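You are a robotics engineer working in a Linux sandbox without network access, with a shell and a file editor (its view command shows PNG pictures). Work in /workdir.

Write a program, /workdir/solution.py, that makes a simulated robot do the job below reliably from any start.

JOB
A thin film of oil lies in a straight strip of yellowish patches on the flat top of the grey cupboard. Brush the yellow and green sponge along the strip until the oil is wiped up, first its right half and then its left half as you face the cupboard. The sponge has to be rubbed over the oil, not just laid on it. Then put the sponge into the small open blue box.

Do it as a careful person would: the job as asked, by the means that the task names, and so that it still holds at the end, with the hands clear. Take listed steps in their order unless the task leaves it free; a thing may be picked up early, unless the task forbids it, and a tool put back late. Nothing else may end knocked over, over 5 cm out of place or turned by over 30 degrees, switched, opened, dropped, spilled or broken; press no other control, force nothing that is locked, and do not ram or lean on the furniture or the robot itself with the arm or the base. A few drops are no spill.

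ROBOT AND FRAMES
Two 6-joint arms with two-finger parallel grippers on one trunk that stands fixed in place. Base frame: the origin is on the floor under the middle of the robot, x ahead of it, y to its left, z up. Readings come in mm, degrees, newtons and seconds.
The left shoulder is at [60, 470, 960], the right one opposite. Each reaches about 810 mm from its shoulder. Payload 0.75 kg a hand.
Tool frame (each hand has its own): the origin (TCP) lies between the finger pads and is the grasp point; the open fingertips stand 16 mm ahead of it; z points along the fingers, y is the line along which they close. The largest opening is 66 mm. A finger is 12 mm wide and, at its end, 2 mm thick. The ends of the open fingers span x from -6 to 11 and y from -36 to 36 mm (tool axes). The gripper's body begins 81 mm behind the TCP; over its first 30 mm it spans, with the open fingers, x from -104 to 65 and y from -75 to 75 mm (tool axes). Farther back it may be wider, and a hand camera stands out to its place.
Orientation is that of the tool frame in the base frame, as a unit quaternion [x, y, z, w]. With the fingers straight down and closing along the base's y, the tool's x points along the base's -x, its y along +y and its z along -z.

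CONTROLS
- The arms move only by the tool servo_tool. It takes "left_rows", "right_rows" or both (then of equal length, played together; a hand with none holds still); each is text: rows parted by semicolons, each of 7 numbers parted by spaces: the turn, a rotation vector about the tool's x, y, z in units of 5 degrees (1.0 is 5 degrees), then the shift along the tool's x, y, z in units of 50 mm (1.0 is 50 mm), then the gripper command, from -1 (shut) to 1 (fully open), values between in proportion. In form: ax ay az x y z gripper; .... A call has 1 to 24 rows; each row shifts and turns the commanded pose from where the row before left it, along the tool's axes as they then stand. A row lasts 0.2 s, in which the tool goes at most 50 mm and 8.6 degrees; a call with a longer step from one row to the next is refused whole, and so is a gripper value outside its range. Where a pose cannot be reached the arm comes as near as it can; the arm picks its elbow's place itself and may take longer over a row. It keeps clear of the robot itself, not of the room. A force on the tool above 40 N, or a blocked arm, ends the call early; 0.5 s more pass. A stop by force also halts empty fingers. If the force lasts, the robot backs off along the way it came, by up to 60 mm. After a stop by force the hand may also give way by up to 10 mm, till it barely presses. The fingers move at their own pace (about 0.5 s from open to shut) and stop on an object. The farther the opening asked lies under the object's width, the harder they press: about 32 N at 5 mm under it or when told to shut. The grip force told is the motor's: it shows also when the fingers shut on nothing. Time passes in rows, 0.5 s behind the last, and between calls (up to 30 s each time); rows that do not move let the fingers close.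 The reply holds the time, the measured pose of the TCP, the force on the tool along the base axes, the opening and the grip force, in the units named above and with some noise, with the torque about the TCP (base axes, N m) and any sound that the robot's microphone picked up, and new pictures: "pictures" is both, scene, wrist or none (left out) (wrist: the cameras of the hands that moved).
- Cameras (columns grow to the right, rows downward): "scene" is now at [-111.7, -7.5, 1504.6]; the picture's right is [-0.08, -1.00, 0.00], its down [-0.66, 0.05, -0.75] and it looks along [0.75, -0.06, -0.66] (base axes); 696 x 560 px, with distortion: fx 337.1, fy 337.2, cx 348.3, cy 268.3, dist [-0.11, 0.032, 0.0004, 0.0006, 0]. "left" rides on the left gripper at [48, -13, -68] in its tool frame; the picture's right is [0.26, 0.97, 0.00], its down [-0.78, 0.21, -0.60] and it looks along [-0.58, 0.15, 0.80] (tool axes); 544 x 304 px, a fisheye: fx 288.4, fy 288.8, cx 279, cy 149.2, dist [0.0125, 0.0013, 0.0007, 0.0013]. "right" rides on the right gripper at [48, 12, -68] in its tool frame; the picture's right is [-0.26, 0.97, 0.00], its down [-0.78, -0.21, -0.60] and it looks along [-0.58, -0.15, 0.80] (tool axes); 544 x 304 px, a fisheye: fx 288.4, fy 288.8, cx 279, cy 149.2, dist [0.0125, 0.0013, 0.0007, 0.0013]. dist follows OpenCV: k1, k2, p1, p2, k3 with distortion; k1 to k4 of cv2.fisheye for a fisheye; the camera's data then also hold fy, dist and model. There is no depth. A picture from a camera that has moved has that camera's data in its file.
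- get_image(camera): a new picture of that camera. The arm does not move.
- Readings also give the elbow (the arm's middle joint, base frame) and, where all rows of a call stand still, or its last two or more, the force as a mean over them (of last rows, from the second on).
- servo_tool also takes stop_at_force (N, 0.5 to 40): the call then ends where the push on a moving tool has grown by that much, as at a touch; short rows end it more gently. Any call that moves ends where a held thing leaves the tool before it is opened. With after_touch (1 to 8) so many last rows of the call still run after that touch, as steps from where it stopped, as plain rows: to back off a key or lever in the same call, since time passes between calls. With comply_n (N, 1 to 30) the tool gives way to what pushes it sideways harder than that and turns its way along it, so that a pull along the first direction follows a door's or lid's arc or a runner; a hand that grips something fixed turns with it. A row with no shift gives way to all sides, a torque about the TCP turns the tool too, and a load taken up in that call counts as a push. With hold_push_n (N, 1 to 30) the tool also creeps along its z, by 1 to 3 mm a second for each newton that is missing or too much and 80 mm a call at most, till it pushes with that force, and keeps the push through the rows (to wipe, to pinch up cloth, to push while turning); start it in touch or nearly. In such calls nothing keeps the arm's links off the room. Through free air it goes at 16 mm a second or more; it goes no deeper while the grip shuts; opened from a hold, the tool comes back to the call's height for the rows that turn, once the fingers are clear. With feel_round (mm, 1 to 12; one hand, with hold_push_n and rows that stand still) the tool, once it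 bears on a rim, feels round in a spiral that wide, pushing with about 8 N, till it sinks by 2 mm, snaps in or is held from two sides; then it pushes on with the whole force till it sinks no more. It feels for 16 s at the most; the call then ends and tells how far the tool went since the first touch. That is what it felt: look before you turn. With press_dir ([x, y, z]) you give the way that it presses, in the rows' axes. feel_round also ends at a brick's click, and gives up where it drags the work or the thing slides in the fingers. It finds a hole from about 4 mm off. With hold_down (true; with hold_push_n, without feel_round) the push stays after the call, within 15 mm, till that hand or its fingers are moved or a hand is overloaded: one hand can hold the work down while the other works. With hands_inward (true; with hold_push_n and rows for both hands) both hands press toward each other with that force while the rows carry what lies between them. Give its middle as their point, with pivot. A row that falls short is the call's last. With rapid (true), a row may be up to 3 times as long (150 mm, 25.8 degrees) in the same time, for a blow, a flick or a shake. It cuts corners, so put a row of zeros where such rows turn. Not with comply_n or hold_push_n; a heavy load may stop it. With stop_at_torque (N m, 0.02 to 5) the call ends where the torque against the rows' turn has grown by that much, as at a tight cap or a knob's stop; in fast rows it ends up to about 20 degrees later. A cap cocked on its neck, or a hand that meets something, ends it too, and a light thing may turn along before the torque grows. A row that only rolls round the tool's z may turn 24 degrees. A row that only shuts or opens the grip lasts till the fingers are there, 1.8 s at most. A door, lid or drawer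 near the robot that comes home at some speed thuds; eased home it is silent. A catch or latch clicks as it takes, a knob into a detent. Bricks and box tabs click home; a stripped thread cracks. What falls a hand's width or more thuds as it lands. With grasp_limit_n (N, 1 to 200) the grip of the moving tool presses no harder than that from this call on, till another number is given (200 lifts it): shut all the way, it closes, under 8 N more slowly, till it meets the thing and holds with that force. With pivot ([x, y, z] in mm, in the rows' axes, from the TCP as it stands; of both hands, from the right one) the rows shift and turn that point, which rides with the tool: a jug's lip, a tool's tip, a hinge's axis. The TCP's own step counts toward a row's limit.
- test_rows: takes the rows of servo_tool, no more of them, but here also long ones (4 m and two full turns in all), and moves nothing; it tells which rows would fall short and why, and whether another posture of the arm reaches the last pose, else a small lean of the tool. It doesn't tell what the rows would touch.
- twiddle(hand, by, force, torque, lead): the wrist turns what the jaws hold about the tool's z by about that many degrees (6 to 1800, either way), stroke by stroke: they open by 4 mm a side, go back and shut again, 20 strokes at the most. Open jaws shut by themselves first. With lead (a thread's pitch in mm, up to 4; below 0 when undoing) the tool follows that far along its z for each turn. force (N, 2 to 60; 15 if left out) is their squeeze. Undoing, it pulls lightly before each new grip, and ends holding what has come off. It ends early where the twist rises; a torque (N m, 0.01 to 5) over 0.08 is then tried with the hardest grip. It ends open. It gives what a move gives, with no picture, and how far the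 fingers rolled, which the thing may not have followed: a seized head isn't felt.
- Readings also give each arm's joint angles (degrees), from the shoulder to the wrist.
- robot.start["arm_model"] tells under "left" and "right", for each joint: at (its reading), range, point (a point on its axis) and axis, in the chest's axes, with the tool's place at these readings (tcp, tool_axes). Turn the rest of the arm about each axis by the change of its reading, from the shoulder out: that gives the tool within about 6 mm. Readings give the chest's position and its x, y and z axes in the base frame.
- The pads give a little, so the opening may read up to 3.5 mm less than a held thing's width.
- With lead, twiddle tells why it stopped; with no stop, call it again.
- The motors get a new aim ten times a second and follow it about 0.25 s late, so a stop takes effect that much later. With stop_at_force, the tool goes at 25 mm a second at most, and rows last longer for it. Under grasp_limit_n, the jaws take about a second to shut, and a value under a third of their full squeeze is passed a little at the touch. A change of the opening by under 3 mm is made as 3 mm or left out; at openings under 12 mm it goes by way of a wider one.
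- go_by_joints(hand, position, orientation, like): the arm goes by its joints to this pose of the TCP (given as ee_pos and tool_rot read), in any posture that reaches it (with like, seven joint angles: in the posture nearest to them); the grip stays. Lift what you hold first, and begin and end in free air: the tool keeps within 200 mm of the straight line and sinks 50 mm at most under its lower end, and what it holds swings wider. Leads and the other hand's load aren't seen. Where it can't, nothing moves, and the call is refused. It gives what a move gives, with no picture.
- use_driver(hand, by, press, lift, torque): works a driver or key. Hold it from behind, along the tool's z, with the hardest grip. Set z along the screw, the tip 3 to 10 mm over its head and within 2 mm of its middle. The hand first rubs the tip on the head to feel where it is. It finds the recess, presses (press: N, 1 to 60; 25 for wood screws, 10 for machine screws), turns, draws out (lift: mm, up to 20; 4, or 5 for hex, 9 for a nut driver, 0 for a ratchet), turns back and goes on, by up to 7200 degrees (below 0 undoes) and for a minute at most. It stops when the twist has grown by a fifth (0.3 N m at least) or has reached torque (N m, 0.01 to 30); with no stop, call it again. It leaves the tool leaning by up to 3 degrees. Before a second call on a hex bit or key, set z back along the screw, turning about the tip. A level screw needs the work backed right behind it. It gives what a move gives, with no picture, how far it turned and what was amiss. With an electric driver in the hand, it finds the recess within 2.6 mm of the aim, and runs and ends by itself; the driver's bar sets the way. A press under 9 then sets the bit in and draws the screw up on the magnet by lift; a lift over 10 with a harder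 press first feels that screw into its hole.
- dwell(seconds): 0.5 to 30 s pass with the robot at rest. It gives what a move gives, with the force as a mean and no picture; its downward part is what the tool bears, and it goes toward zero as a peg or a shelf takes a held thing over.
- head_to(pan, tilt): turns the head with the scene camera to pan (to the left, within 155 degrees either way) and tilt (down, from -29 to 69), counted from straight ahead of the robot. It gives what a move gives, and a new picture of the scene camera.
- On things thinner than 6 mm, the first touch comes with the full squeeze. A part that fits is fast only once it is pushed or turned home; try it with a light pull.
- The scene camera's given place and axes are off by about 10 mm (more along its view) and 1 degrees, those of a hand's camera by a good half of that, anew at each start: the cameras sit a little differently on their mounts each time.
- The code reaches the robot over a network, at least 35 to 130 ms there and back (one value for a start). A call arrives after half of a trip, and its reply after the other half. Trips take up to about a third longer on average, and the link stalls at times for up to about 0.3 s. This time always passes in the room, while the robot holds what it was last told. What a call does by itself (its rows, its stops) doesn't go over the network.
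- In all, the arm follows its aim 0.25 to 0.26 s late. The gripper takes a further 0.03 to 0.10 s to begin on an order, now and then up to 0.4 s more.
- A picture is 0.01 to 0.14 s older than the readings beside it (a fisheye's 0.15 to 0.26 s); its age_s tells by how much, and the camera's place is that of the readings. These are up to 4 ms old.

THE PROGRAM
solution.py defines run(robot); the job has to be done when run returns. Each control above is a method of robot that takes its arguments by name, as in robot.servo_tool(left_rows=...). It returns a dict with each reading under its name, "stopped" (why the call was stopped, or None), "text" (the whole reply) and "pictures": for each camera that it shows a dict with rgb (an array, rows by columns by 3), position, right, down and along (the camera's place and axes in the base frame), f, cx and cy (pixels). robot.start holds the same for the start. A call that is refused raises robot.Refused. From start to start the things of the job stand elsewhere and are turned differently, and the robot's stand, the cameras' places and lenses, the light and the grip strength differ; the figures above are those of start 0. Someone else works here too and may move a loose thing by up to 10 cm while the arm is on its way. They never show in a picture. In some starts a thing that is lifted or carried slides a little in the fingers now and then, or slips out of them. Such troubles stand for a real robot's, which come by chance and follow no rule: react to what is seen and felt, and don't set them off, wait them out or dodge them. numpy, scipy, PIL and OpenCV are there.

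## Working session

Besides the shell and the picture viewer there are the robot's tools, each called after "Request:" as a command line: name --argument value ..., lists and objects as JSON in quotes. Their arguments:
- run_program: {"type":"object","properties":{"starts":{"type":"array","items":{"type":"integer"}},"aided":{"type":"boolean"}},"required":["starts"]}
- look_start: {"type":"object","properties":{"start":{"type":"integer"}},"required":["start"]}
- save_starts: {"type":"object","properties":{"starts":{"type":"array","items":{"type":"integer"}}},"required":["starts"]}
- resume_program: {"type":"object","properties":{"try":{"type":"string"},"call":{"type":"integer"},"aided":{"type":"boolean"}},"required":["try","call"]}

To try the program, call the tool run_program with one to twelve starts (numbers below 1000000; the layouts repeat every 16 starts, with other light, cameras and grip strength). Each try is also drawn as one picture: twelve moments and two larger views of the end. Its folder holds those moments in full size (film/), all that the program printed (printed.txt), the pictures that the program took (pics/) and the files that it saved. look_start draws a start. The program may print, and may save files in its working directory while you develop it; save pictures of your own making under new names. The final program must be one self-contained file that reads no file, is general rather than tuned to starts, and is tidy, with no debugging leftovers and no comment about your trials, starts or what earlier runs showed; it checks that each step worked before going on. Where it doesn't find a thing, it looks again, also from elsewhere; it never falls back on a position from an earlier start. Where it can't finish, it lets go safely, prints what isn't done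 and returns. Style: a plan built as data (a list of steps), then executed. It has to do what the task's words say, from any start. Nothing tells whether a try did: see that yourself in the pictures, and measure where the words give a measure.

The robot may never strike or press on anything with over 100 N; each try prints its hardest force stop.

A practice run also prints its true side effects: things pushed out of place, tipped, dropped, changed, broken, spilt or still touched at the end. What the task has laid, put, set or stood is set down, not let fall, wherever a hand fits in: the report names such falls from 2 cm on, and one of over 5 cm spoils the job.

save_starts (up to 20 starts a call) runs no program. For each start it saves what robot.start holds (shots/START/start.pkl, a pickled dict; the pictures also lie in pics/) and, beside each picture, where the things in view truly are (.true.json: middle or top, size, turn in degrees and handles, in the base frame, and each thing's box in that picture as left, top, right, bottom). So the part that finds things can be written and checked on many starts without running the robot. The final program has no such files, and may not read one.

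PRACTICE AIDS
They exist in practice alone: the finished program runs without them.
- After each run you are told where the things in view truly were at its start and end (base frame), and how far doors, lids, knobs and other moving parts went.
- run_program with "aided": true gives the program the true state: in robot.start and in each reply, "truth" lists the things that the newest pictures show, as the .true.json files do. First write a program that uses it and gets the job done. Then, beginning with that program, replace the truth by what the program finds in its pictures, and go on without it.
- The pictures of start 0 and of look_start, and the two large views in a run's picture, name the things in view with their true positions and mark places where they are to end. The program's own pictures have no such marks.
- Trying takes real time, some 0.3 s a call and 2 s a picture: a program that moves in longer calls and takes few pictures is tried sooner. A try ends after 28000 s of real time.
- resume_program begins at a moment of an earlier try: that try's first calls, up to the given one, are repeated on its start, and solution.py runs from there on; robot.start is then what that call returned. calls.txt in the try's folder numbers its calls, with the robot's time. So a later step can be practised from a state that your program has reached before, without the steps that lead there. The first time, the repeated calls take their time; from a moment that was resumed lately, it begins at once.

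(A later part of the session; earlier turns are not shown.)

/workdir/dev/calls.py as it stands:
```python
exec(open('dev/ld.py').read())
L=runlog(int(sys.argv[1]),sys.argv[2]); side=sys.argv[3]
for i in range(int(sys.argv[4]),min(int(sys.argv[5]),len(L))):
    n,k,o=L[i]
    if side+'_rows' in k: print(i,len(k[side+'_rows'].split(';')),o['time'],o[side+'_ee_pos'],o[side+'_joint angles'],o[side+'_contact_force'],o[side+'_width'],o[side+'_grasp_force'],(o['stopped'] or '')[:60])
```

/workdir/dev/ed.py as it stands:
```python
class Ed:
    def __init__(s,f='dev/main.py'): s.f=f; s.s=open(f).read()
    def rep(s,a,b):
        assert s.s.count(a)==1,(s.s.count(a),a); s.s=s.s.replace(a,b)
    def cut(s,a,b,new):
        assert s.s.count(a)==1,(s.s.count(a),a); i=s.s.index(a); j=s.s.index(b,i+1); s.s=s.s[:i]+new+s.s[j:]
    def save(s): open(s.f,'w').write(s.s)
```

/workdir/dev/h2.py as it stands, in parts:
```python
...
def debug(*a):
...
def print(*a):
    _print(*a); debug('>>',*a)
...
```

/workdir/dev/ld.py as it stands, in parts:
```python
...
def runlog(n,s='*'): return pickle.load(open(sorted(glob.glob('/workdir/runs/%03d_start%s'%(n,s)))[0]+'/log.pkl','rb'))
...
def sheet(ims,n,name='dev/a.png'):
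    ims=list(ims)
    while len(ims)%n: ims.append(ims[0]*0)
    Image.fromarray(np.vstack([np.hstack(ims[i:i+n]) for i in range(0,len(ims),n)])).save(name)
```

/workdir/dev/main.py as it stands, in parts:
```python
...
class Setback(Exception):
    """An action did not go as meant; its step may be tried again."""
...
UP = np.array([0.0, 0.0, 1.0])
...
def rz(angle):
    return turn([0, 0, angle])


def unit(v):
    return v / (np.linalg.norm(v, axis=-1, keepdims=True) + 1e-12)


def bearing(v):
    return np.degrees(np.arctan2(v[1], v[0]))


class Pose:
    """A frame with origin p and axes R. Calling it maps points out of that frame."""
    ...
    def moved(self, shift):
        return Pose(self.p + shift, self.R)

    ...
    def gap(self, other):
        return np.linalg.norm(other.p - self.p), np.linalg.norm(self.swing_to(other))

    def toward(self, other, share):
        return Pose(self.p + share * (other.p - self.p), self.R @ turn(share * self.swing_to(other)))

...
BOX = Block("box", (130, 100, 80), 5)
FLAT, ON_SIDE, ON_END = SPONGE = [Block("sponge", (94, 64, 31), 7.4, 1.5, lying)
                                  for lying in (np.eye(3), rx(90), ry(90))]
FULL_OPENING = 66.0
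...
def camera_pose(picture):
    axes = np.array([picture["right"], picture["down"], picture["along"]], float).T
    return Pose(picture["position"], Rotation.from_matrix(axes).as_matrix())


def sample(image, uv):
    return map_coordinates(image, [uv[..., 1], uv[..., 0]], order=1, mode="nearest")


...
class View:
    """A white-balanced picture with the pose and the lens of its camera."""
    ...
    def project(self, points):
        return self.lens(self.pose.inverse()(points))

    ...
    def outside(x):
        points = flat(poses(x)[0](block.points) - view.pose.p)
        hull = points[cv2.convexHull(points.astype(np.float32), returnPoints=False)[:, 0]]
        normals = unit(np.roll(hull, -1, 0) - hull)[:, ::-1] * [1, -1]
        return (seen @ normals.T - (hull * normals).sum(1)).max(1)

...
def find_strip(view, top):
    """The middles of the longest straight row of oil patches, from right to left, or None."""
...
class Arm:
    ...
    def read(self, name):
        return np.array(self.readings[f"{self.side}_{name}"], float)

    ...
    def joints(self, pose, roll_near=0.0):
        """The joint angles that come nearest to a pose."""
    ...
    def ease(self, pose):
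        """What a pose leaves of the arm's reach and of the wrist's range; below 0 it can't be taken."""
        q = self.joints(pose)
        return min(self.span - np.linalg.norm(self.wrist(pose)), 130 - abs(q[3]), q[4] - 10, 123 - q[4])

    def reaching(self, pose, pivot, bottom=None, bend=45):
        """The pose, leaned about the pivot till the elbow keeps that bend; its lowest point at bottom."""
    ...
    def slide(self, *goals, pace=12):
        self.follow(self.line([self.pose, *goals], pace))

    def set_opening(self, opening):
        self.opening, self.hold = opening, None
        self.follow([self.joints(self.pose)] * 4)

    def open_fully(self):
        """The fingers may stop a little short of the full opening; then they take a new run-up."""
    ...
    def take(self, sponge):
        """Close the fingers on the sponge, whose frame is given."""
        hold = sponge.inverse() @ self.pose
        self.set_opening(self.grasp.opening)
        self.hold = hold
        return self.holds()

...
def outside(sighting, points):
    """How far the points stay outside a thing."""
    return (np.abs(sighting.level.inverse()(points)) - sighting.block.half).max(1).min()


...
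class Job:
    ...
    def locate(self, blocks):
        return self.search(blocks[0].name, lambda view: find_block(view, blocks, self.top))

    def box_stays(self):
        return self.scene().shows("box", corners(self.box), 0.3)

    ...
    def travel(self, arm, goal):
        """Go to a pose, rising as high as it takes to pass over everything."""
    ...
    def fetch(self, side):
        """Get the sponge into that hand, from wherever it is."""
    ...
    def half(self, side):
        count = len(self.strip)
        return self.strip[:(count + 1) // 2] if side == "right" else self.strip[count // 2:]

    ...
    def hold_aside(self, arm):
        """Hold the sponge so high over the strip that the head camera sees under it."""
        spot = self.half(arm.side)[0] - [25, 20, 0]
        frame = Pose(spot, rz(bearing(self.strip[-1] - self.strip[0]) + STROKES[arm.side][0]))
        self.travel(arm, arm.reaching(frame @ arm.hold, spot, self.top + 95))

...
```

```bash
cd /workdir; cat runs/012_start0/debug.txt; python3 dev/sheet.py 12 all
```

```text
[0] == find the box and the oil
[2] seat right [ 51.    9.  -69.6] 0.97
[3] seat left [ 52.6 -12.1 -71.5] 1.00
[6] found box box40 [481.3 238.2 940. ] hd 74.3 mis 0.31 ERR [ -1.7 -23.8   0. ]
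[8] close box40 [484.8 259.7 940.8] hd 74.3 mis 0.91 ERR [ 1.8 -2.3  0.8] tip [-23.3  91.8 112. ] slant [2.3 2.8 1.3]
[9] shows box 3233 2589 0
[9] aligned [-5.6 -0.8 -4.   0.1 -0.9  0. ] 900.79 None
[11] found box box40 [484.7 259.4 940.8] hd 74.7 mis 0.30 ERR [ 1.7 -2.6  0.8]
[12] found oil [[511, -19], [512, 30], [510, 80], [511, 129]]
[12] == pick up the sponge
[13] found sponge sponge15 [ 416.  -272.2  916.3] hd 120.8 mis 0.33 ERR [-1.   4.8  0.3]
[16] close sponge15 [ 420.6 -283.2  918.9] hd -59.2 mis 0.26 ERR [ 3.6 -6.2  2.9] tip [-11.3   1.7  72.1] slant [-3.3 -0.9  1.8]
[17] shows sponge 1206 952 0
[17] aligned [ -4.2  -1.8 -17.3   0.2  -0.7  -0.4] 902.08 [[514, -24], [515, 26], [513, 77], [513, 127]]
[19] close sponge15 [ 418.8 -283.   919.2] hd -59.2 mis 0.56 ERR [ 1.8 -6.   3.2] tip [ 2.2 -6.9 46.2] slant [-1.  -1.3  2.1]
[21] close sponge15 [ 417.3 -283.4  919.1] hd -59.2 mis 0.87 ERR [ 0.3 -6.4  3.1] tip [ 1.6 -4.  27.2] slant [ 2.2 -1.8  1.9]
[23] close sponge15 [ 421.2 -281.9  920.5] hd -59.2 mis 0.63 ERR [ 4.2 -4.9  4.5] tip [ 0.6 -8.1 12.5] slant [-4.2 -1.9  1.8]
[25] close sponge15 [ 423.3 -279.7  919.9] hd -59.2 mis 0.29 ERR [ 4.3 -3.7  2.9] tip [-0.8 -0.5 14.4] slant [-4.2 -2.   0.7]
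[27] close sponge15 [ 426.5 -278.6  920.1] hd -59.2 mis 0.47 ERR [ 3.5 -3.6  4.1] tip [-0.2  0.8  6. ] slant [-2.9 -1.1  0.9]
[29] close sponge15 [ 425.3 -279.2  920.1] hd -59.2 mis 0.89 ERR [ 3.3 -4.2  4.1] tip [ 0.3 -0.5 -5.4] slant [-2.8 -1.1  1.1]
[31] close sponge15 [ 425.1 -279.4  920.2] hd -59.2 mis 0.90 ERR [ 4.1 -4.4  4.2] tip [ 0.2 -0.6 -6.1] slant [-2.8 -1.2  1.2]
[32] >>    STOP 32 stopped in row 2 (right hand): the held thing left the tool; the commanded pose is now the 0.00 8.90
[34] == wipe the right half of the strip
[37] shows box 3037 2874 0
[37] stroke [([515.0, -87.0, 917.0], np.float64(0.0)), ([512.0, 22.0, 917.0], np.float64(1.5))] 1.50
[44] oil right 0.013 1.00
[44] == pass the sponge to the left hand
[47] handover [ 5.6 -4.7 12.5] [-2.3  3.6 -1.1] 1.17
[49] handover [-4.  -2.3 -0.4] [ 1.5  1.2 -0.9] 1.44
[51] handover [-0.5  1.   0.3] [-1.4  0.5 -1.7] 1.72
[55] == wipe the left half of the strip
[57] shows box 3037 2874 0
[57] stroke [([498.0, 43.0, 947.0], np.float64(0.0)), ([494.0, 140.0, 947.0], np.float64(13.5))] 13.50
[64] oil left 0.089 1.00
[64] == wipe the left half of the strip
[65] shows box 3037 2873 0
[65] stroke [([498.0, 43.0, 944.0], np.float64(0.0)), ([494.0, 140.0, 944.0], np.float64(13.5))] 13.50
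[72] oil left 0.071 1.00
[72] == wipe the left half of the strip
[73] shows box 3037 2868 0
[73] stroke [([498.0, 43.0, 941.0], np.float64(0.0)), ([494.0, 140.0, 941.0], np.float64(13.5))] 13.50
[80] oil left 0.089 0.99
[80] stroke [([498.0, 43.0, 956.0], np.float64(0.0)), ([494.0, 140.0, 956.0], np.float64(13.5))] 13.50
[100] >> Not done: wipe the left half of the strip; put the sponge into the box and take the hands away
[102] closeup
```

View /workdir/dev/a.png

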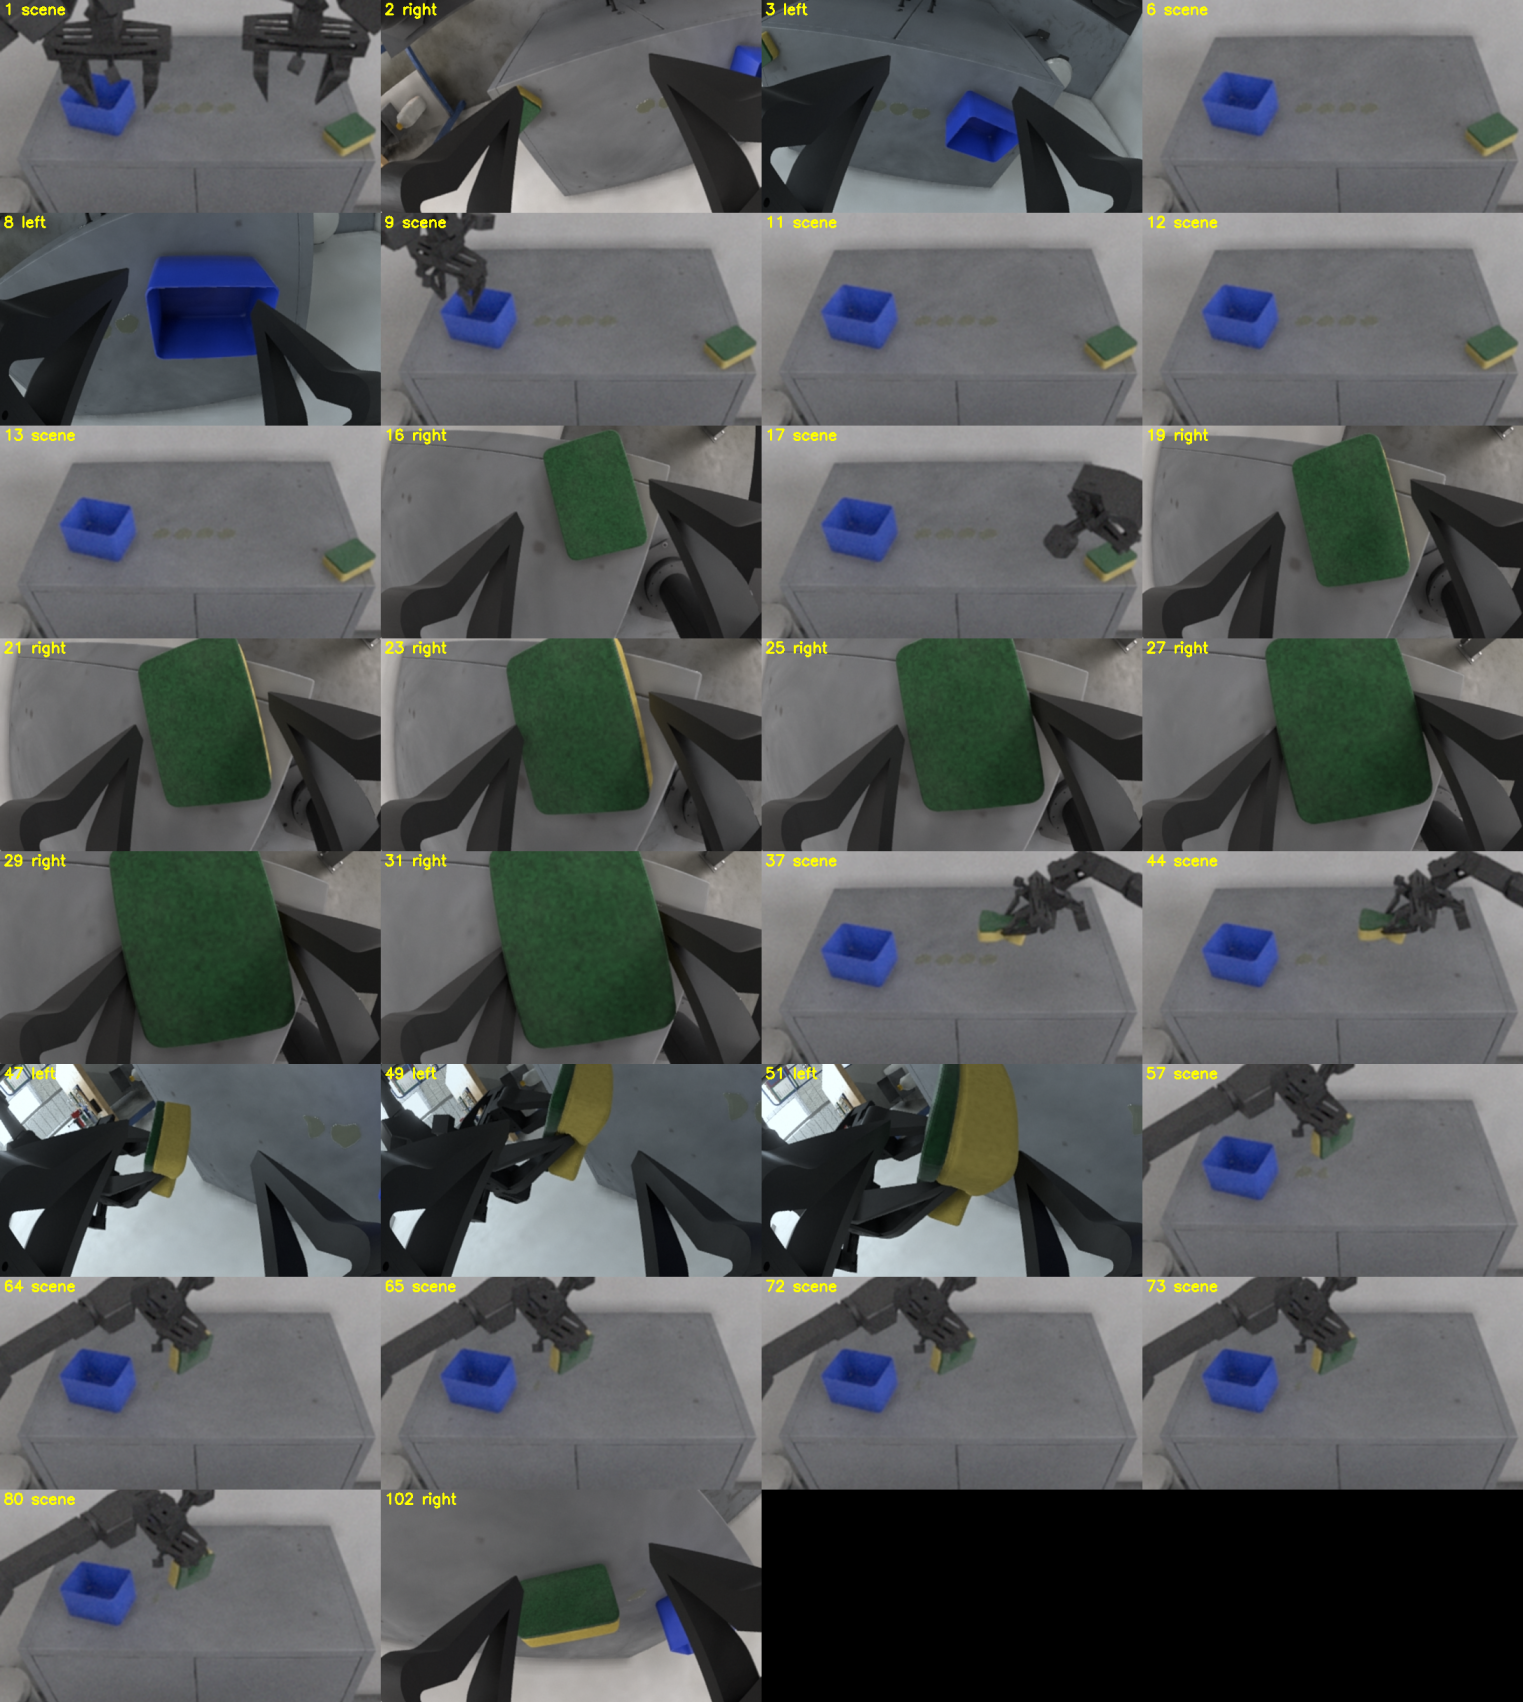

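```bash
cd /workdir; python3 dev/calls.py 12 0 left 55 103; cat > dev/t15.py <<'E'
exec(open('dev/ld.py').read())
L=runlog(12,'0')
for i in (57,64,72,80):
    o=L[i][2]
    for t in o['truth']:
        if 'sponge' in t['name']: print(i,t)
E
python3 dev/t15.py; ls runs/012_start0 runs/012_start0/film; cat dev/t14.py
```

```text
56 10 101.7 [471.1, 68.9, 1052.2] [45.0, 26.9, 0.0, 57.1, -2.0, 70.1, 2.0] [-16.3, 17.0, -3.1] 15.3 10.5 
58 6 105.3 [496.4, 42.6, 980.4] [45.0, 35.8, 0.0, 55.8, -2.1, 62.6, 2.3] [-15.0, 15.9, -0.4] 15.3 9.9 
59 24 111.3 [501.9, 79.7, 951.1] [44.7, 32.0, 0.0, 68.2, -11.6, 55.1, 23.6] [11.6, -12.2, 0.2] 15.9 9.0 
60 24 117.2 [489.1, 133.2, 949.1] [45.1, 27.2, 0.0, 76.7, -22.5, 59.5, 53.5] [15.1, -15.9, 2.7] 15.9 9.1 
61 24 122.6 [497.4, 101.1, 948.0] [44.8, 29.9, 0.0, 72.3, -16.2, 55.9, 35.1] [-12.3, 12.2, 3.6] 15.6 9.0 
62 12 125.6 [497.6, 43.7, 983.8] [44.9, 36.2, 0.0, 54.4, -2.2, 64.0, 2.4] [-1.9, 1.9, -1.9] 15.6 8.8 
63 6 127.3 [472.8, 67.0, 1045.4] [45.0, 27.7, 0.0, 56.9, -2.3, 69.9, 2.2] [15.3, -14.2, 2.1] 15.6 8.8 
66 6 131.0 [498.8, 41.1, 983.1] [45.2, 36.0, 0.0, 55.2, -2.8, 62.3, 3.0] [-15.6, 16.4, 0.1] 15.6 8.6 
67 24 136.4 [499.8, 82.9, 951.2] [44.5, 31.0, 0.0, 69.9, -11.3, 54.1, 23.4] [17.7, -16.8, 3.5] 15.6 9.3 
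68 24 141.9 [489.9, 129.4, 946.6] [45.2, 27.7, 0.0, 76.3, -22.2, 59.0, 52.9] [13.8, -15.0, 1.4] 15.6 8.7 
69 24 147.2 [497.3, 103.2, 947.1] [44.6, 29.8, 0.0, 72.6, -16.3, 55.9, 35.8] [-13.0, 12.1, 4.1] 15.6 8.8 
70 12 150.2 [497.6, 44.7, 976.1] [44.8, 36.4, 0.0, 55.4, -2.2, 63.2, 2.5] [-3.5, 3.9, -1.8] 15.6 8.4 
71 6 152.0 [472.8, 65.9, 1043.6] [45.1, 27.8, 0.0, 57.2, -2.3, 69.4, 2.2] [19.6, -18.7, 4.6] 15.6 8.2 
74 6 155.8 [497.8, 43.0, 984.8] [45.0, 35.6, 0.0, 55.5, -2.4, 62.6, 2.5] [-12.0, 11.7, 0.5] 15.6 8.2 
75 24 161.2 [500.9, 67.4, 950.1] [44.9, 32.9, 0.0, 67.1, -9.2, 54.0, 18.2] [15.0, -15.9, 5.7] 15.6 8.3 
76 24 166.6 [491.9, 123.6, 942.7] [45.0, 28.0, 0.0, 76.6, -21.3, 56.8, 49.5] [14.8, -14.5, 3.3] 15.3 7.7 
77 24 172.0 [495.5, 112.4, 943.2] [44.8, 29.2, 0.0, 74.4, -18.6, 56.3, 41.4] [-11.3, 11.6, 6.3] 15.6 8.3 
78 13 175.2 [497.8, 44.5, 977.5] [44.9, 36.4, 0.0, 55.1, -2.2, 63.5, 2.3] [-7.2, 7.6, -2.0] 15.3 7.9 
79 6 177.0 [474.4, 67.0, 1037.7] [44.8, 28.3, 0.0, 57.4, -1.9, 69.4, 2.2] [19.1, -19.2, 4.7] 15.3 7.8 
81 6 180.5 [496.7, 41.0, 985.0] [45.2, 33.4, 0.0, 60.1, -2.7, 57.2, 3.0] [-2.6, 2.1, 3.7] 15.3 7.8 
82 6 182.3 [499.1, 42.5, 960.2] [44.9, 36.0, 0.0, 59.6, -2.3, 57.7, 2.5] [-15.3, 14.2, 0.4] 15.3 8.0 
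83 5 184.0 [499.0, 42.6, 958.8] [44.9, 36.2, 0.0, 59.5, -2.3, 57.8, 2.4] [-14.3, 14.1, -4.1] 65.7 0.1 
84 5 185.6 [500.3, 41.7, 957.4] [44.8, 36.6, 0.0, 59.0, -2.3, 58.0, 2.4] [5.8, -6.3, 5.3] 60.6 0.0 
85 5 187.4 [500.4, 41.9, 957.0] [44.8, 36.6, 0.0, 59.0, -2.2, 58.0, 2.3] [-0.1, 0.2, 2.3] 65.7 0.1 
86 5 189.3 [500.4, 41.8, 955.5] [44.8, 36.6, 0.0, 59.4, -2.2, 57.5, 2.3] [7.3, -6.4, 4.6] 60.6 0.1 
87 5 191.0 [499.5, 42.6, 955.4] [44.8, 36.6, 0.0, 59.2, -2.2, 58.2, 2.3] [-5.9, 6.8, 1.1] 65.7 0.1 
88 5 192.6 [499.6, 42.5, 955.3] [44.8, 36.7, 0.0, 59.1, -2.2, 58.2, 2.3] [-5.0, 4.7, 0.8] 60.6 0.0 
89 5 194.4 [499.7, 42.4, 955.3] [44.8, 36.7, 0.0, 59.1, -2.2, 58.2, 2.3] [-4.7, 4.6, 0.5] 65.7 0.1 
90 5 196.4 [499.8, 42.3, 955.2] [44.8, 36.7, 0.0, 59.1, -2.2, 58.1, 2.3] [-4.6, 5.5, 0.9] 60.6 0.1 
91 5 198.1 [500.0, 42.2, 955.0] [44.8, 36.7, 0.0, 59.1, -2.2, 58.1, 2.3] [2.5, -2.3, 3.9] 65.7 0.1 
92 5 199.9 [499.8, 42.6, 955.0] [44.8, 36.7, 0.0, 59.1, -2.2, 58.0, 2.3] [-2.9, 1.5, 1.7] 60.6 0.1 
93 5 201.7 [499.9, 42.7, 954.8] [44.8, 36.8, 0.0, 59.1, -2.2, 58.0, 2.3] [-0.6, 0.8, 1.4] 65.7 0.0 
94 5 203.4 [500.0, 42.7, 954.6] [44.8, 36.8, 0.0, 59.1, -2.2, 58.0, 2.3] [-2.1, 0.3, 1.0] 60.6 0.2 
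95 5 205.0 [500.1, 42.6, 954.7] [44.8, 36.8, 0.0, 59.1, -2.2, 58.0, 2.3] [-9.0, 8.7, -1.5] 65.7 0.0 
96 5 206.8 [500.5, 42.4, 954.2] [44.8, 36.8, 0.0, 59.2, -2.2, 58.0, 2.3] [6.3, -6.5, 3.9] 60.6 0.1 
97 5 208.5 [500.4, 42.5, 953.9] [44.8, 36.8, 0.0, 59.2, -2.2, 57.9, 2.3] [2.7, -3.0, 1.8] 65.7 0.2 
98 5 210.1 [500.4, 42.5, 953.9] [44.8, 36.8, 0.0, 59.2, -2.2, 57.9, 2.3] [-10.8, 10.3, -3.1] 65.7 0.1 
99 11 212.9 [492.1, 50.6, 1013.7] [44.8, 33.0, 0.0, 54.6, -2.2, 65.9, 2.3] [1.0, -1.8, -8.1] 65.7 0.0 
100 21 217.7 [299.5, 468.6, 1157.2] [0.1, -19.6, 0.0, 91.3, 0.3, 108.6, -0.4] [12.4, -1.1, 8.5] 65.7 0.1 
57 {'name': 'sponge', 'centre': [485.0, 56.0, 1028.0], 'corners': [[440.0, 77.0, 1012.0], [512.0, 12.0, 1040.0], [530.0, 41.0, 1005.0], [460.0, 100.0, 1014.0]], 'top_z': 1064.0}
64 {'name': 'sponge', 'centre': [486.0, 56.0, 1019.0], 'corners': [[441.0, 78.0, 1004.0], [512.0, 11.0, 1028.0], [531.0, 42.0, 995.0], [461.0, 100.0, 1009.0]], 'top_z': 1057.0}
72 {'name': 'sponge', 'centre': [485.0, 54.0, 1015.0], 'corners': [[441.0, 76.0, 1015.0], [508.0, 8.0, 1023.0], [529.0, 38.0, 991.0], [463.0, 101.0, 996.0]], 'top_z': 1054.0}
80 {'name': 'sponge', 'centre': [486.0, 56.0, 1008.0], 'corners': [[442.0, 82.0, 996.0], [509.0, 8.0, 1026.0], [530.0, 28.0, 1021.0], [464.0, 103.0, 990.0]], 'top_z': 1048.0}
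runs/012_start0:
calls.txt
debug.txt
film
film.png
log.pkl
pics
printed.txt
solution.py

runs/012_start0/film:
00_0s.png
01_15s.png
02_18s.png
03_38s.png
04_58s.png
05_75s.png
06_99s.png
07_126s.png
08_136s.png
09_161s.png
10_187s.png
11_228s.png
exec(open('dev/ld.py').read())
np.set_printoptions(precision=3)
ims=[]
def show(v,st):
    P,y,bare=oil_map(v,900); d=np.linalg.norm(P[:,:,None]-st,axis=3)
    c=np.unravel_index(np.linalg.norm(P-st.mean(0),axis=2).argmin(),y.shape)
    im=y[c[0]-25:c[0]+25,c[1]-60:c[1]+60][::-1,::-1]
    ims.append(cv2.applyColorMap(cv2.resize(np.clip(im*1500+64,0,255).astype(np.uint8),None,fx=3,fy=3),cv2.COLORMAP_TURBO)[...,::-1])
    return np.array([y[d[...,k]<24].max() for k in range(len(st))]),round(y[(d.min(2)>36)&(d.min(2)<60)].max(),3)
for i in range(16):
    s=pickle.load(open(f'shots/{i}/start.pkl','rb')); p=s['pictures']['scene']; v=View(p,camera_pose(p)); print(i,*show(v,find_strip(v,900)))
for n,s,ii in ((10,11,(11,41,60,67)),(10,0,(12,43,62,79)),(8,2,(22,34,48,82)),(9,2,(0,24,58,71))):
    L=runlog(n,s); st=None
    for i in ii:
        p=L[i][2]['pictures']['scene']; v=View(p,camera_pose(p))
        if st is None: st=find_strip(v,900)
        print(n,s,i,*show(v,st))
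sheet(ims,4)
```

View /workdir/runs/012_start0/film.png

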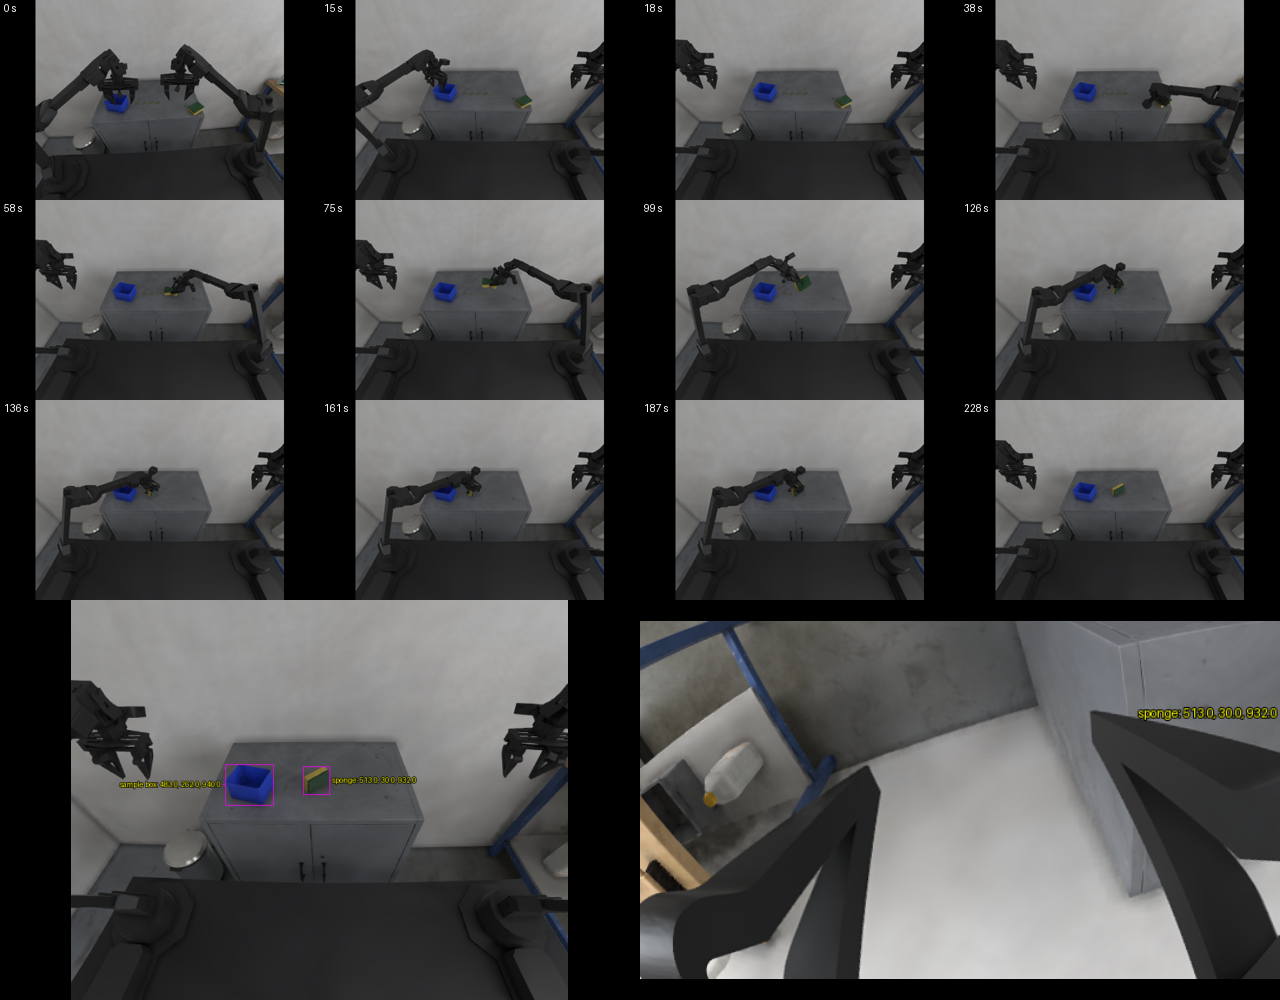

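```bash
cd /workdir; cat > dev/t15.py <<'E'
exec(open('dev/ld.py').read())
L=runlog(int(sys.argv[1]),sys.argv[2]); ims=[]; st=None
for i in map(int,sys.argv[3].split(',')):
    p=L[i][2]['pictures']['scene']; v=View(p,camera_pose(p))
    if st is None: st=find_strip(v,900); print(st)
    x,y=np.mgrid[70:-70:-.25,170:-130:-.25]; P=np.dstack([x,y,0*x])+st.mean(0); uv=v.project(P)
    r,g,b=(sample(c,uv)+5 for c in np.moveaxis(v.rgb,2,0))
    im=cv2.applyColorMap(np.clip(np.log((r+g)/2/b)*900+64,0,255).astype(np.uint8),cv2.COLORMAP_TURBO)[...,::-1].copy()
    for s in st-st.mean(0): cv2.circle(im,(int((170-s[1])*4),int((70-s[0])*4)),76,(255,255,255),1)
    cv2.putText(im,str(i),(5,30),0,1,(255,255,255),2); ims.append(cv2.resize(im,None,fx=.5,fy=.5,interpolation=cv2.INTER_AREA))
sheet(ims,2)
E
python3 dev/t15.py 12 0 12,44,57,64,72,80; ls runs/012_start0/pics | tail -4
```

```text
[[507.5 -38.2 900. ]
 [508.5  11.5 900. ]
 [507.   59.9 900. ]
 [507.3 109.4 900. ]]
099_scene.json
099_scene.png
125_right.json
125_right.png
```

View /workdir/dev/a.png

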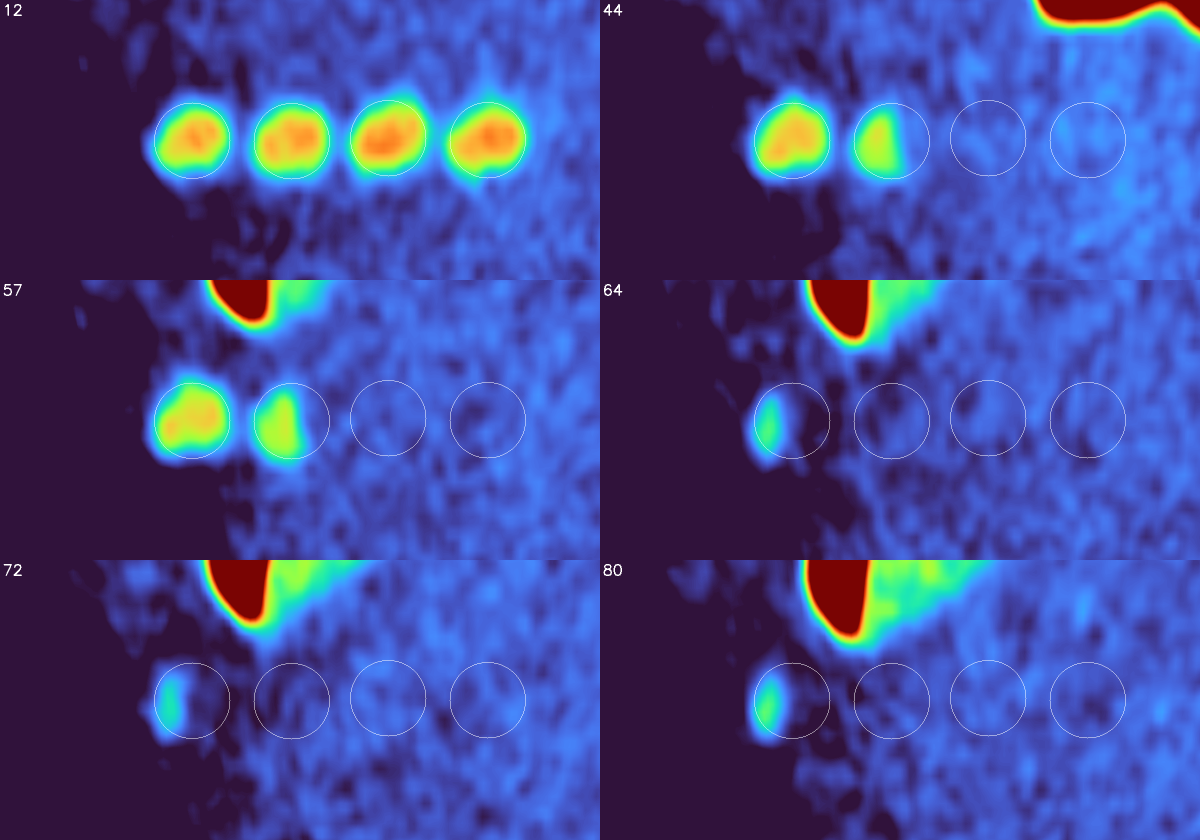

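```bash
cd /workdir; python3 - <<'E'
import sys; sys.path.insert(0,'dev')
from ed import Ed
e=Ed()
e.cut("# A stroke: the sponge's angle","RELEASE_OPENING = 40.0",'''# How each hand wipes: the sponge's angle to the strip, how far its middle overruns the first and
# the last patch, how deep it is pressed, and its sway in its own axes. The soft sponge trails the
# hand; swaying at the end of a stroke lets it catch up.
Stroke = namedtuple("Stroke", "angle before beyond press sway")
STROKES = {"right": Stroke(0, 50, -2, 4, (0, 5, 0)), "left": Stroke(-135, 45, 48, 9, (16, 0, 0))}
ROUNDS_PER_WIPE = 4
''')
e.cut("    def stroke(self, arm, press):","    def hold_aside",'''    def round_trip(self, arm, effort):
        """The corners of one round over the arm's half of the strip, in reach and clear of the box.
        With more effort it is longer, presses deeper and comes nearer to the box."""
        patches, along = self.half(arm.side), unit(self.strip[-1] - self.strip[0])
        stroke, bulk = STROKES[arm.side], arm.bulk()

        def ends(patch, way, overrun):
            for swerve, cut in product(range(-60, 61, 15), range(0, 61, 10)):
                frame = Pose(patch + way * (overrun + 7 * effort - cut), rz(bearing(along) + stroke.angle + swerve))
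                pose = arm.reaching(frame @ arm.hold, frame.p, self.top - stroke.press - 2 * effort, bend=30)
                roll = arm.joints(pose)[5]
                if arm.ease(pose) > 0 and abs(roll) < 165:
                    swayed = [pose.moved(sign * frame.R @ stroke.sway) for sign in (-1, 1)]
                    yield swayed, roll, abs(swerve) / 10 + (cut / 10)**2 + pose.gap(frame @ arm.hold)[1] / 2

        def cost(pair):
            (first, first_roll, first_cost), (last, last_roll, last_cost) = pair
            if abs(first_roll - last_roll) > 120:
                return np.inf
            swept = [a.toward(b, share)(bulk) for a, b in zip(first, last) for share in np.linspace(0, 1, 4)]
            room = outside(self.box, np.vstack(swept))
            return first_cost + last_cost + max(18 - 5 * effort - room, 0) if room > 3 else np.inf

        pairs = product(ends(patches[0], -along, stroke.before), ends(patches[-1], along, stroke.beyond))
        best = min(pairs, key=cost, default=None)
        if best is None or cost(best) == np.inf:
            raise Setback(f"the {arm.side} hand has no room to wipe")
        (first, *_), (last, *_) = best
        debug('stroke', [(p[0].p.round().tolist(), p[1].p.round().tolist(), round(float(c), 1)) for p, _, c in best], float(cost(best)))
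        return [first[0], *last, *last, first[1]]

    def wipe(self, side):
        self.fetch(side)
        arm = self.arms[side]
        self.hold_aside(arm)
        if not self.box_stays():
            self.box = self.locate([BOX])
        trip = self.round_trip(arm, min(self.wipes[side], 2))
        self.travel(arm, arm.reaching(trip[0], trip[0].p, self.top + 25, bend=30))
        arm.slide(*trip * ROUNDS_PER_WIPE, trip[-1].moved(UP * 40), pace=10)
        self.wipes[side] += 1

''')
e.rep("STROKES[arm.side][0]))","STROKES[arm.side].angle))")
e.rep("spot = self.stroke(arm, 0)[0]","spot = self.round_trip(arm, 0)[0]")
e.cut("    def open_fully(self):","    def take(",'''    def open_fully(self):
        """The fingers may stop a little short of the full opening; then they take a new run-up."""
        for _ in range(5):
            if self.read("width") >= FULL_OPENING - (0.05 if self.grasp.block is FLAT else 2):
                return
            if self.opening == FULL_OPENING:
                self.set_opening(FULL_OPENING - 5)
            self.set_opening(FULL_OPENING)

''')
e.save()
E
cat dev/main.py dev/h2.py > solution.py
```

```text
(no output)
```

Request:
run_program --starts '[0,11,14]' --aided true

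```text
start 0: the program ran to its end; ended at 197 s after 89 calls; force stops 0; side effects: none; picture: runs/013_start0/film.png
truly, at the start (base frame, mm): sponge middle [417.0, -277.0, 916.0]; sample box middle [483.0, 262.0, 940.0], turned -15.0 degrees
truly, at the end (base frame, mm): sponge middle [482.0, 262.0, 936.0]; sample box middle [479.0, 259.0, 940.0], turned -15.0 degrees
   STOP 32 stopped in row 2 (right hand): the held thing left the tool; the commanded pose is now the 0.0 8.9
Done: the oil is wiped up and the sponge is in the box.

start 11: the program ran to its end; ended at 202 s after 87 calls; force stops 0; side effects: none; picture: runs/013_start11/film.png
truly, at the start (base frame, mm): sponge middle [523.0, -118.0, 916.0]; sample box middle [641.0, 233.0, 940.0], turned 91.0 degrees
truly, at the end (base frame, mm): sponge middle [644.0, 236.0, 936.0]; sample box middle [643.0, 233.0, 940.0], turned 91.0 degrees
Done: the oil is wiped up and the sponge is in the box.

start 14: the program ran to its end; ended at 182 s after 84 calls; force stops 0; side effects: none; picture: runs/013_start14/film.png
truly, at the start (base frame, mm): sponge middle [495.0, -190.0, 916.0]; sample box middle [486.0, 256.0, 940.0], turned -79.0 degrees
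truly, at the end (base frame, mm): sponge middle [495.0, 267.0, 936.0]; sample box middle [492.0, 256.0, 940.0], turned -80.0 degrees
Done: the oil is wiped up and the sponge is in the box.
```

```bash
cd /workdir; for s in 0 11 14; do echo "--- $s"; grep -v "close sponge" runs/013_start$s/debug.txt; done; python3 dev/sheet.py 13/14 all 55:90
```

```text
--- 0
[0] == find the box and the oil
[2] seat right [ 51.    9.1 -69.6] 0.97
[3] seat left [ 52.6 -12.1 -71.5] 1.00
[6] found box box40 [481.3 238.2 940. ] hd 74.3 mis 0.31 ERR [ -1.7 -23.8   0. ]
[8] close box40 [484.5 259.8 940.2] hd 74.3 mis 0.90 ERR [ 1.5 -2.2  0.2] tip [-23.4  91.3 112.9] slant [2.2 2.6 1.3]
[9] shows box 3233 2592 0
[9] aligned [-5.6 -0.6 -4.   0.1 -0.9 -0. ] 900.24 None
[11] found box box40 [484.3 259.6 940.2] hd 74.7 mis 0.30 ERR [ 1.3 -2.4  0.2]
[12] found oil [[510, -19], [511, 31], [510, 80], [511, 129]]
[12] == pick up the sponge
[13] found sponge sponge15 [ 415.7 -272.1  915.7] hd 120.8 mis 0.34 ERR [-1.3  4.9 -0.3]
[17] shows sponge 1204 937 0
[17] aligned [ -4.4  -1.8 -16.2   0.2  -0.7  -0.5] 902.08 [[514, -24], [515, 27], [512, 77], [513, 127]]
[32] >>    STOP 32 stopped in row 2 (right hand): the held thing left the tool; the commanded pose is now the 0.00 8.90
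[34] == wipe the right half of the strip
[37] shows box 3066 2882 0
[37] stroke [([520.0, -86.0, 919.0], [510.0, -86.0, 919.0], 0.0), ([517.0, 12.0, 919.0], [507.0, 14.0, 919.0], 1.5)] 1.50
[46] oil right 0.009 1.00
[46] == pass the sponge to the left hand
[49] handover [ 7.4 -3.9 11.3] [-1.8  3.3 -1.3] 1.28
[51] handover [-5.1 -2.6  0.6] [ 2.5  1.9 -1.2] 1.53
[53] handover [-0.6  0.5 -0.2] [-1.3  0.5 -1.7] 1.83
[57] == wipe the left half of the strip
[59] shows box 3066 2873 0
[59] stroke [([487.0, 54.0, 948.0], [510.0, 32.0, 948.0], 0.0), ([478.0, 143.0, 948.0], [510.0, 143.0, 948.0], 13.5)] 16.46
[69] oil left 0.010 1.00
[69] == put the sponge into the box and take the hands away
[70] found box box40 [484.5 259.  942.1] hd 74.9 mis 0.29 ERR [ 1.5 -3.   2.1]
[70] way 6.26 (180, 42, -8, 0, -4)
[73] shows box 3045 2333 0
[75] down [0.2 1.4 0.8] [ 0.6 -0.6  4.8] 
[77] down [-0.4 -0.6 -0.3] [3.1 0.1 5.6] 
[79] down [-0.2 -0.9  0. ] [ 2.3 -0.5  6. ] 
[81] down [0.7 1.4 6.1] [ 3.7  0.2 10.5] 
[85] found box box40 [480.5 255.4 942.1] hd 75.3 mis 0.30 ERR [ 1.5 -3.6  2.1]
[86] shows sponge 1519 289 0
[86] >> Done: the oil is wiped up and the sponge is in the box.
[88] closeup
--- 11
[0] == find the box and the oil
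[2] seat right [ 43.8   6.3 -53.2] 0.97
[3] seat left [ 47.  -13.6 -59.6] 1.00
[5] found box box40 [623.4 222.6 940. ] hd 1.8 mis 0.40 ERR [-17.6 -10.4   0. ]
[7] close box40 [646.2 237.8 943.2] hd 1.8 mis 0.50 ERR [5.2 4.8 3.2] tip [-135.    14.2  100.1] slant [ 1.5  2.5 -8.5]
[8] shows box 2802 2207 0
[8] aligned [-2.6 -3.9 -2.8  0.7 -0.5  0.1] 903.19 None
[10] found box box40 [645.7 237.6 943.2] hd 1.5 mis 0.36 ERR [4.7 4.6 3.2]
[11] found oil [[518, -15], [520, 34], [516, 84], [517, 135]]
[11] == pick up the sponge
[12] found sponge sponge15 [ 531.3 -112.4  918.7] hd -13.9 mis 0.32 ERR [8.3 5.6 2.7]
[16] shows sponge 1110 504 0
[16] aligned [ -1.2  -1.3 -12.4   0.5  -0.5   0.8] 903.25 [[511, -16], [514, 32], [510, 84], [513, 135]]
[32] == wipe the right half of the strip
[35] shows box 2648 2471 0
[35] stroke [([515.0, -80.0, 919.0], [505.0, -80.0, 919.0], 0.0), ([515.0, 16.0, 919.0], [505.0, 19.0, 919.0], 1.5)] 1.50
[43] oil right 0.014 1.00
[43] == pass the sponge to the left hand
[46] handover [-6.3 -7.7 -8.4] [ 3.2  0.7 -6.3] 1.28
[48] handover [2.2 8.6 2.5] [3.3 0.1 0.7] 1.61
[50] handover [-2.8 -1.8  1.1] [-2.3  1.5 -2. ] 1.65
[54] == wipe the left half of the strip
[56] shows box 2648 2176 0
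[56] stroke [([488.0, 63.0, 947.0], [510.0, 40.0, 947.0], 0.0), ([491.0, 208.0, 947.0], [514.0, 185.0, 947.0], 0.0)] 0.00
[67] oil left 0.007 1.00
[67] == put the sponge into the box and take the hands away
[68] found box box40 [644.3 235.7 943.2] hd -0.2 mis 0.51 ERR [3.3 2.7 3.2]
[68] way 5.63 (0, 42, 0, 0, 0)
[71] shows box 2662 2219 0
[73] down [-0.2  0.9 -1.4] [-5.7  2.4  1. ] 
[75] down [ 1.1 -1.   1.8] [-25.1  11.9  -1.7] 
[77] down [-0.   0.7  0.7] [-24.7  12.9  -0.9] 
[79] down [ 1.3 -1.3  3.8] [-24.5  11.5   0.3] 
[83] found box box40 [645.5 236.9 943.2] hd 0.5 mis 0.35 ERR [2.5 3.9 3.2]
[84] shows sponge 1269 180 0
[84] >> Done: the oil is wiped up and the sponge is in the box.
[86] closeup
--- 14
[0] == find the box and the oil
[2] seat right [ 43.2  15.8 -74.8] 0.89
[3] seat left [ 52.7 -11.7 -74.7] 1.00
[5] found box box40 [478.  261.6 940. ] hd 12.0 mis 0.32 ERR [-8.   5.6  0. ]
[7] close box40 [487.4 256.7 940.8] hd 12.0 mis 0.37 ERR [1.4 0.7 0.8] tip [-95.   43.7 104.6] slant [ 0.3 -0.1  1.8]
[8] shows box 2377 2025 0
[8] aligned [ 1.8 -2.1  1.1  0.3  0.3  0.1] 900.84 None
[10] found box box40 [487.  257.2 940.8] hd 11.6 mis 0.30 ERR [1.  1.2 0.8]
[11] found oil [[462, -18], [464, 31], [461, 80], [461, 131]]
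[11] == pick up the sponge
[12] found sponge sponge15 [ 497.7 -187.9  916.3] hd 105.4 mis 0.30 ERR [2.7 2.1 0.3]
[14] seat right [ 43.6  15.9 -74.6] 1.00
[15] shows sponge 918 806 0
[15] aligned [ 2.1 -1.6 -0.5  0.2  0.3  0.3] 900.33 [[460, -19], [462, 30], [459, 80], [460, 130]]
[31] == wipe the right half of the strip
[33] shows box 2322 2210 0
[33] stroke [([465.0, -81.0, 918.0], [455.0, -81.0, 918.0], 0.0), ([467.0, 17.0, 918.0], [457.0, 17.0, 918.0], 0.0)] 0.00
[41] oil right 0.012 1.00
[41] == pass the sponge to the left hand
[44] handover [ 2.  -0.8 -0.4] [3.4 0.7 1.6] 1.15
[46] handover [-2.9 -4.2  0.3] [ 2.4 -2.2 -1.4] 1.50
[48] handover [-1.2 -2.7  0.8] [-1.1  0.  -2.1] 1.78
[52] == wipe the left half of the strip
[54] shows box 2322 2207 0
[54] stroke [([436.0, 59.0, 942.0], [459.0, 37.0, 942.0], 0.0), ([427.0, 151.0, 942.0], [458.0, 159.0, 942.0], 10.0)] 14.12
[64] oil left 0.011 1.00
[64] == put the sponge into the box and take the hands away
[65] found box box40 [486.2 256.9 940.3] hd 11.2 mis 0.28 ERR [0.2 0.9 0.3]
[65] way 6.19 (0, 42, 0, 4, 0)
[68] shows box 2357 1884 0
[70] down [-0.9 -1.8  4.5] [ 1.2 -0.6  7. ] 
[72] down [ 0.  -1.2 -1.3] [ 0.4 -2.3  6.2] 
[74] down [-1.3  2.7  0.7] [ 1.7 -1.8  6.3] 
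[76] down [ 3.2 -1.6  6.3] [-0.3 -1.2  9.7] 
[80] found box box40 [493.  256.2 940.3] hd 9.8 mis 0.26 ERR [1.  0.2 0.3]
[81] shows sponge 1277 215 0
[81] >> Done: the oil is wiped up and the sponge is in the box.
[83] closeup
```

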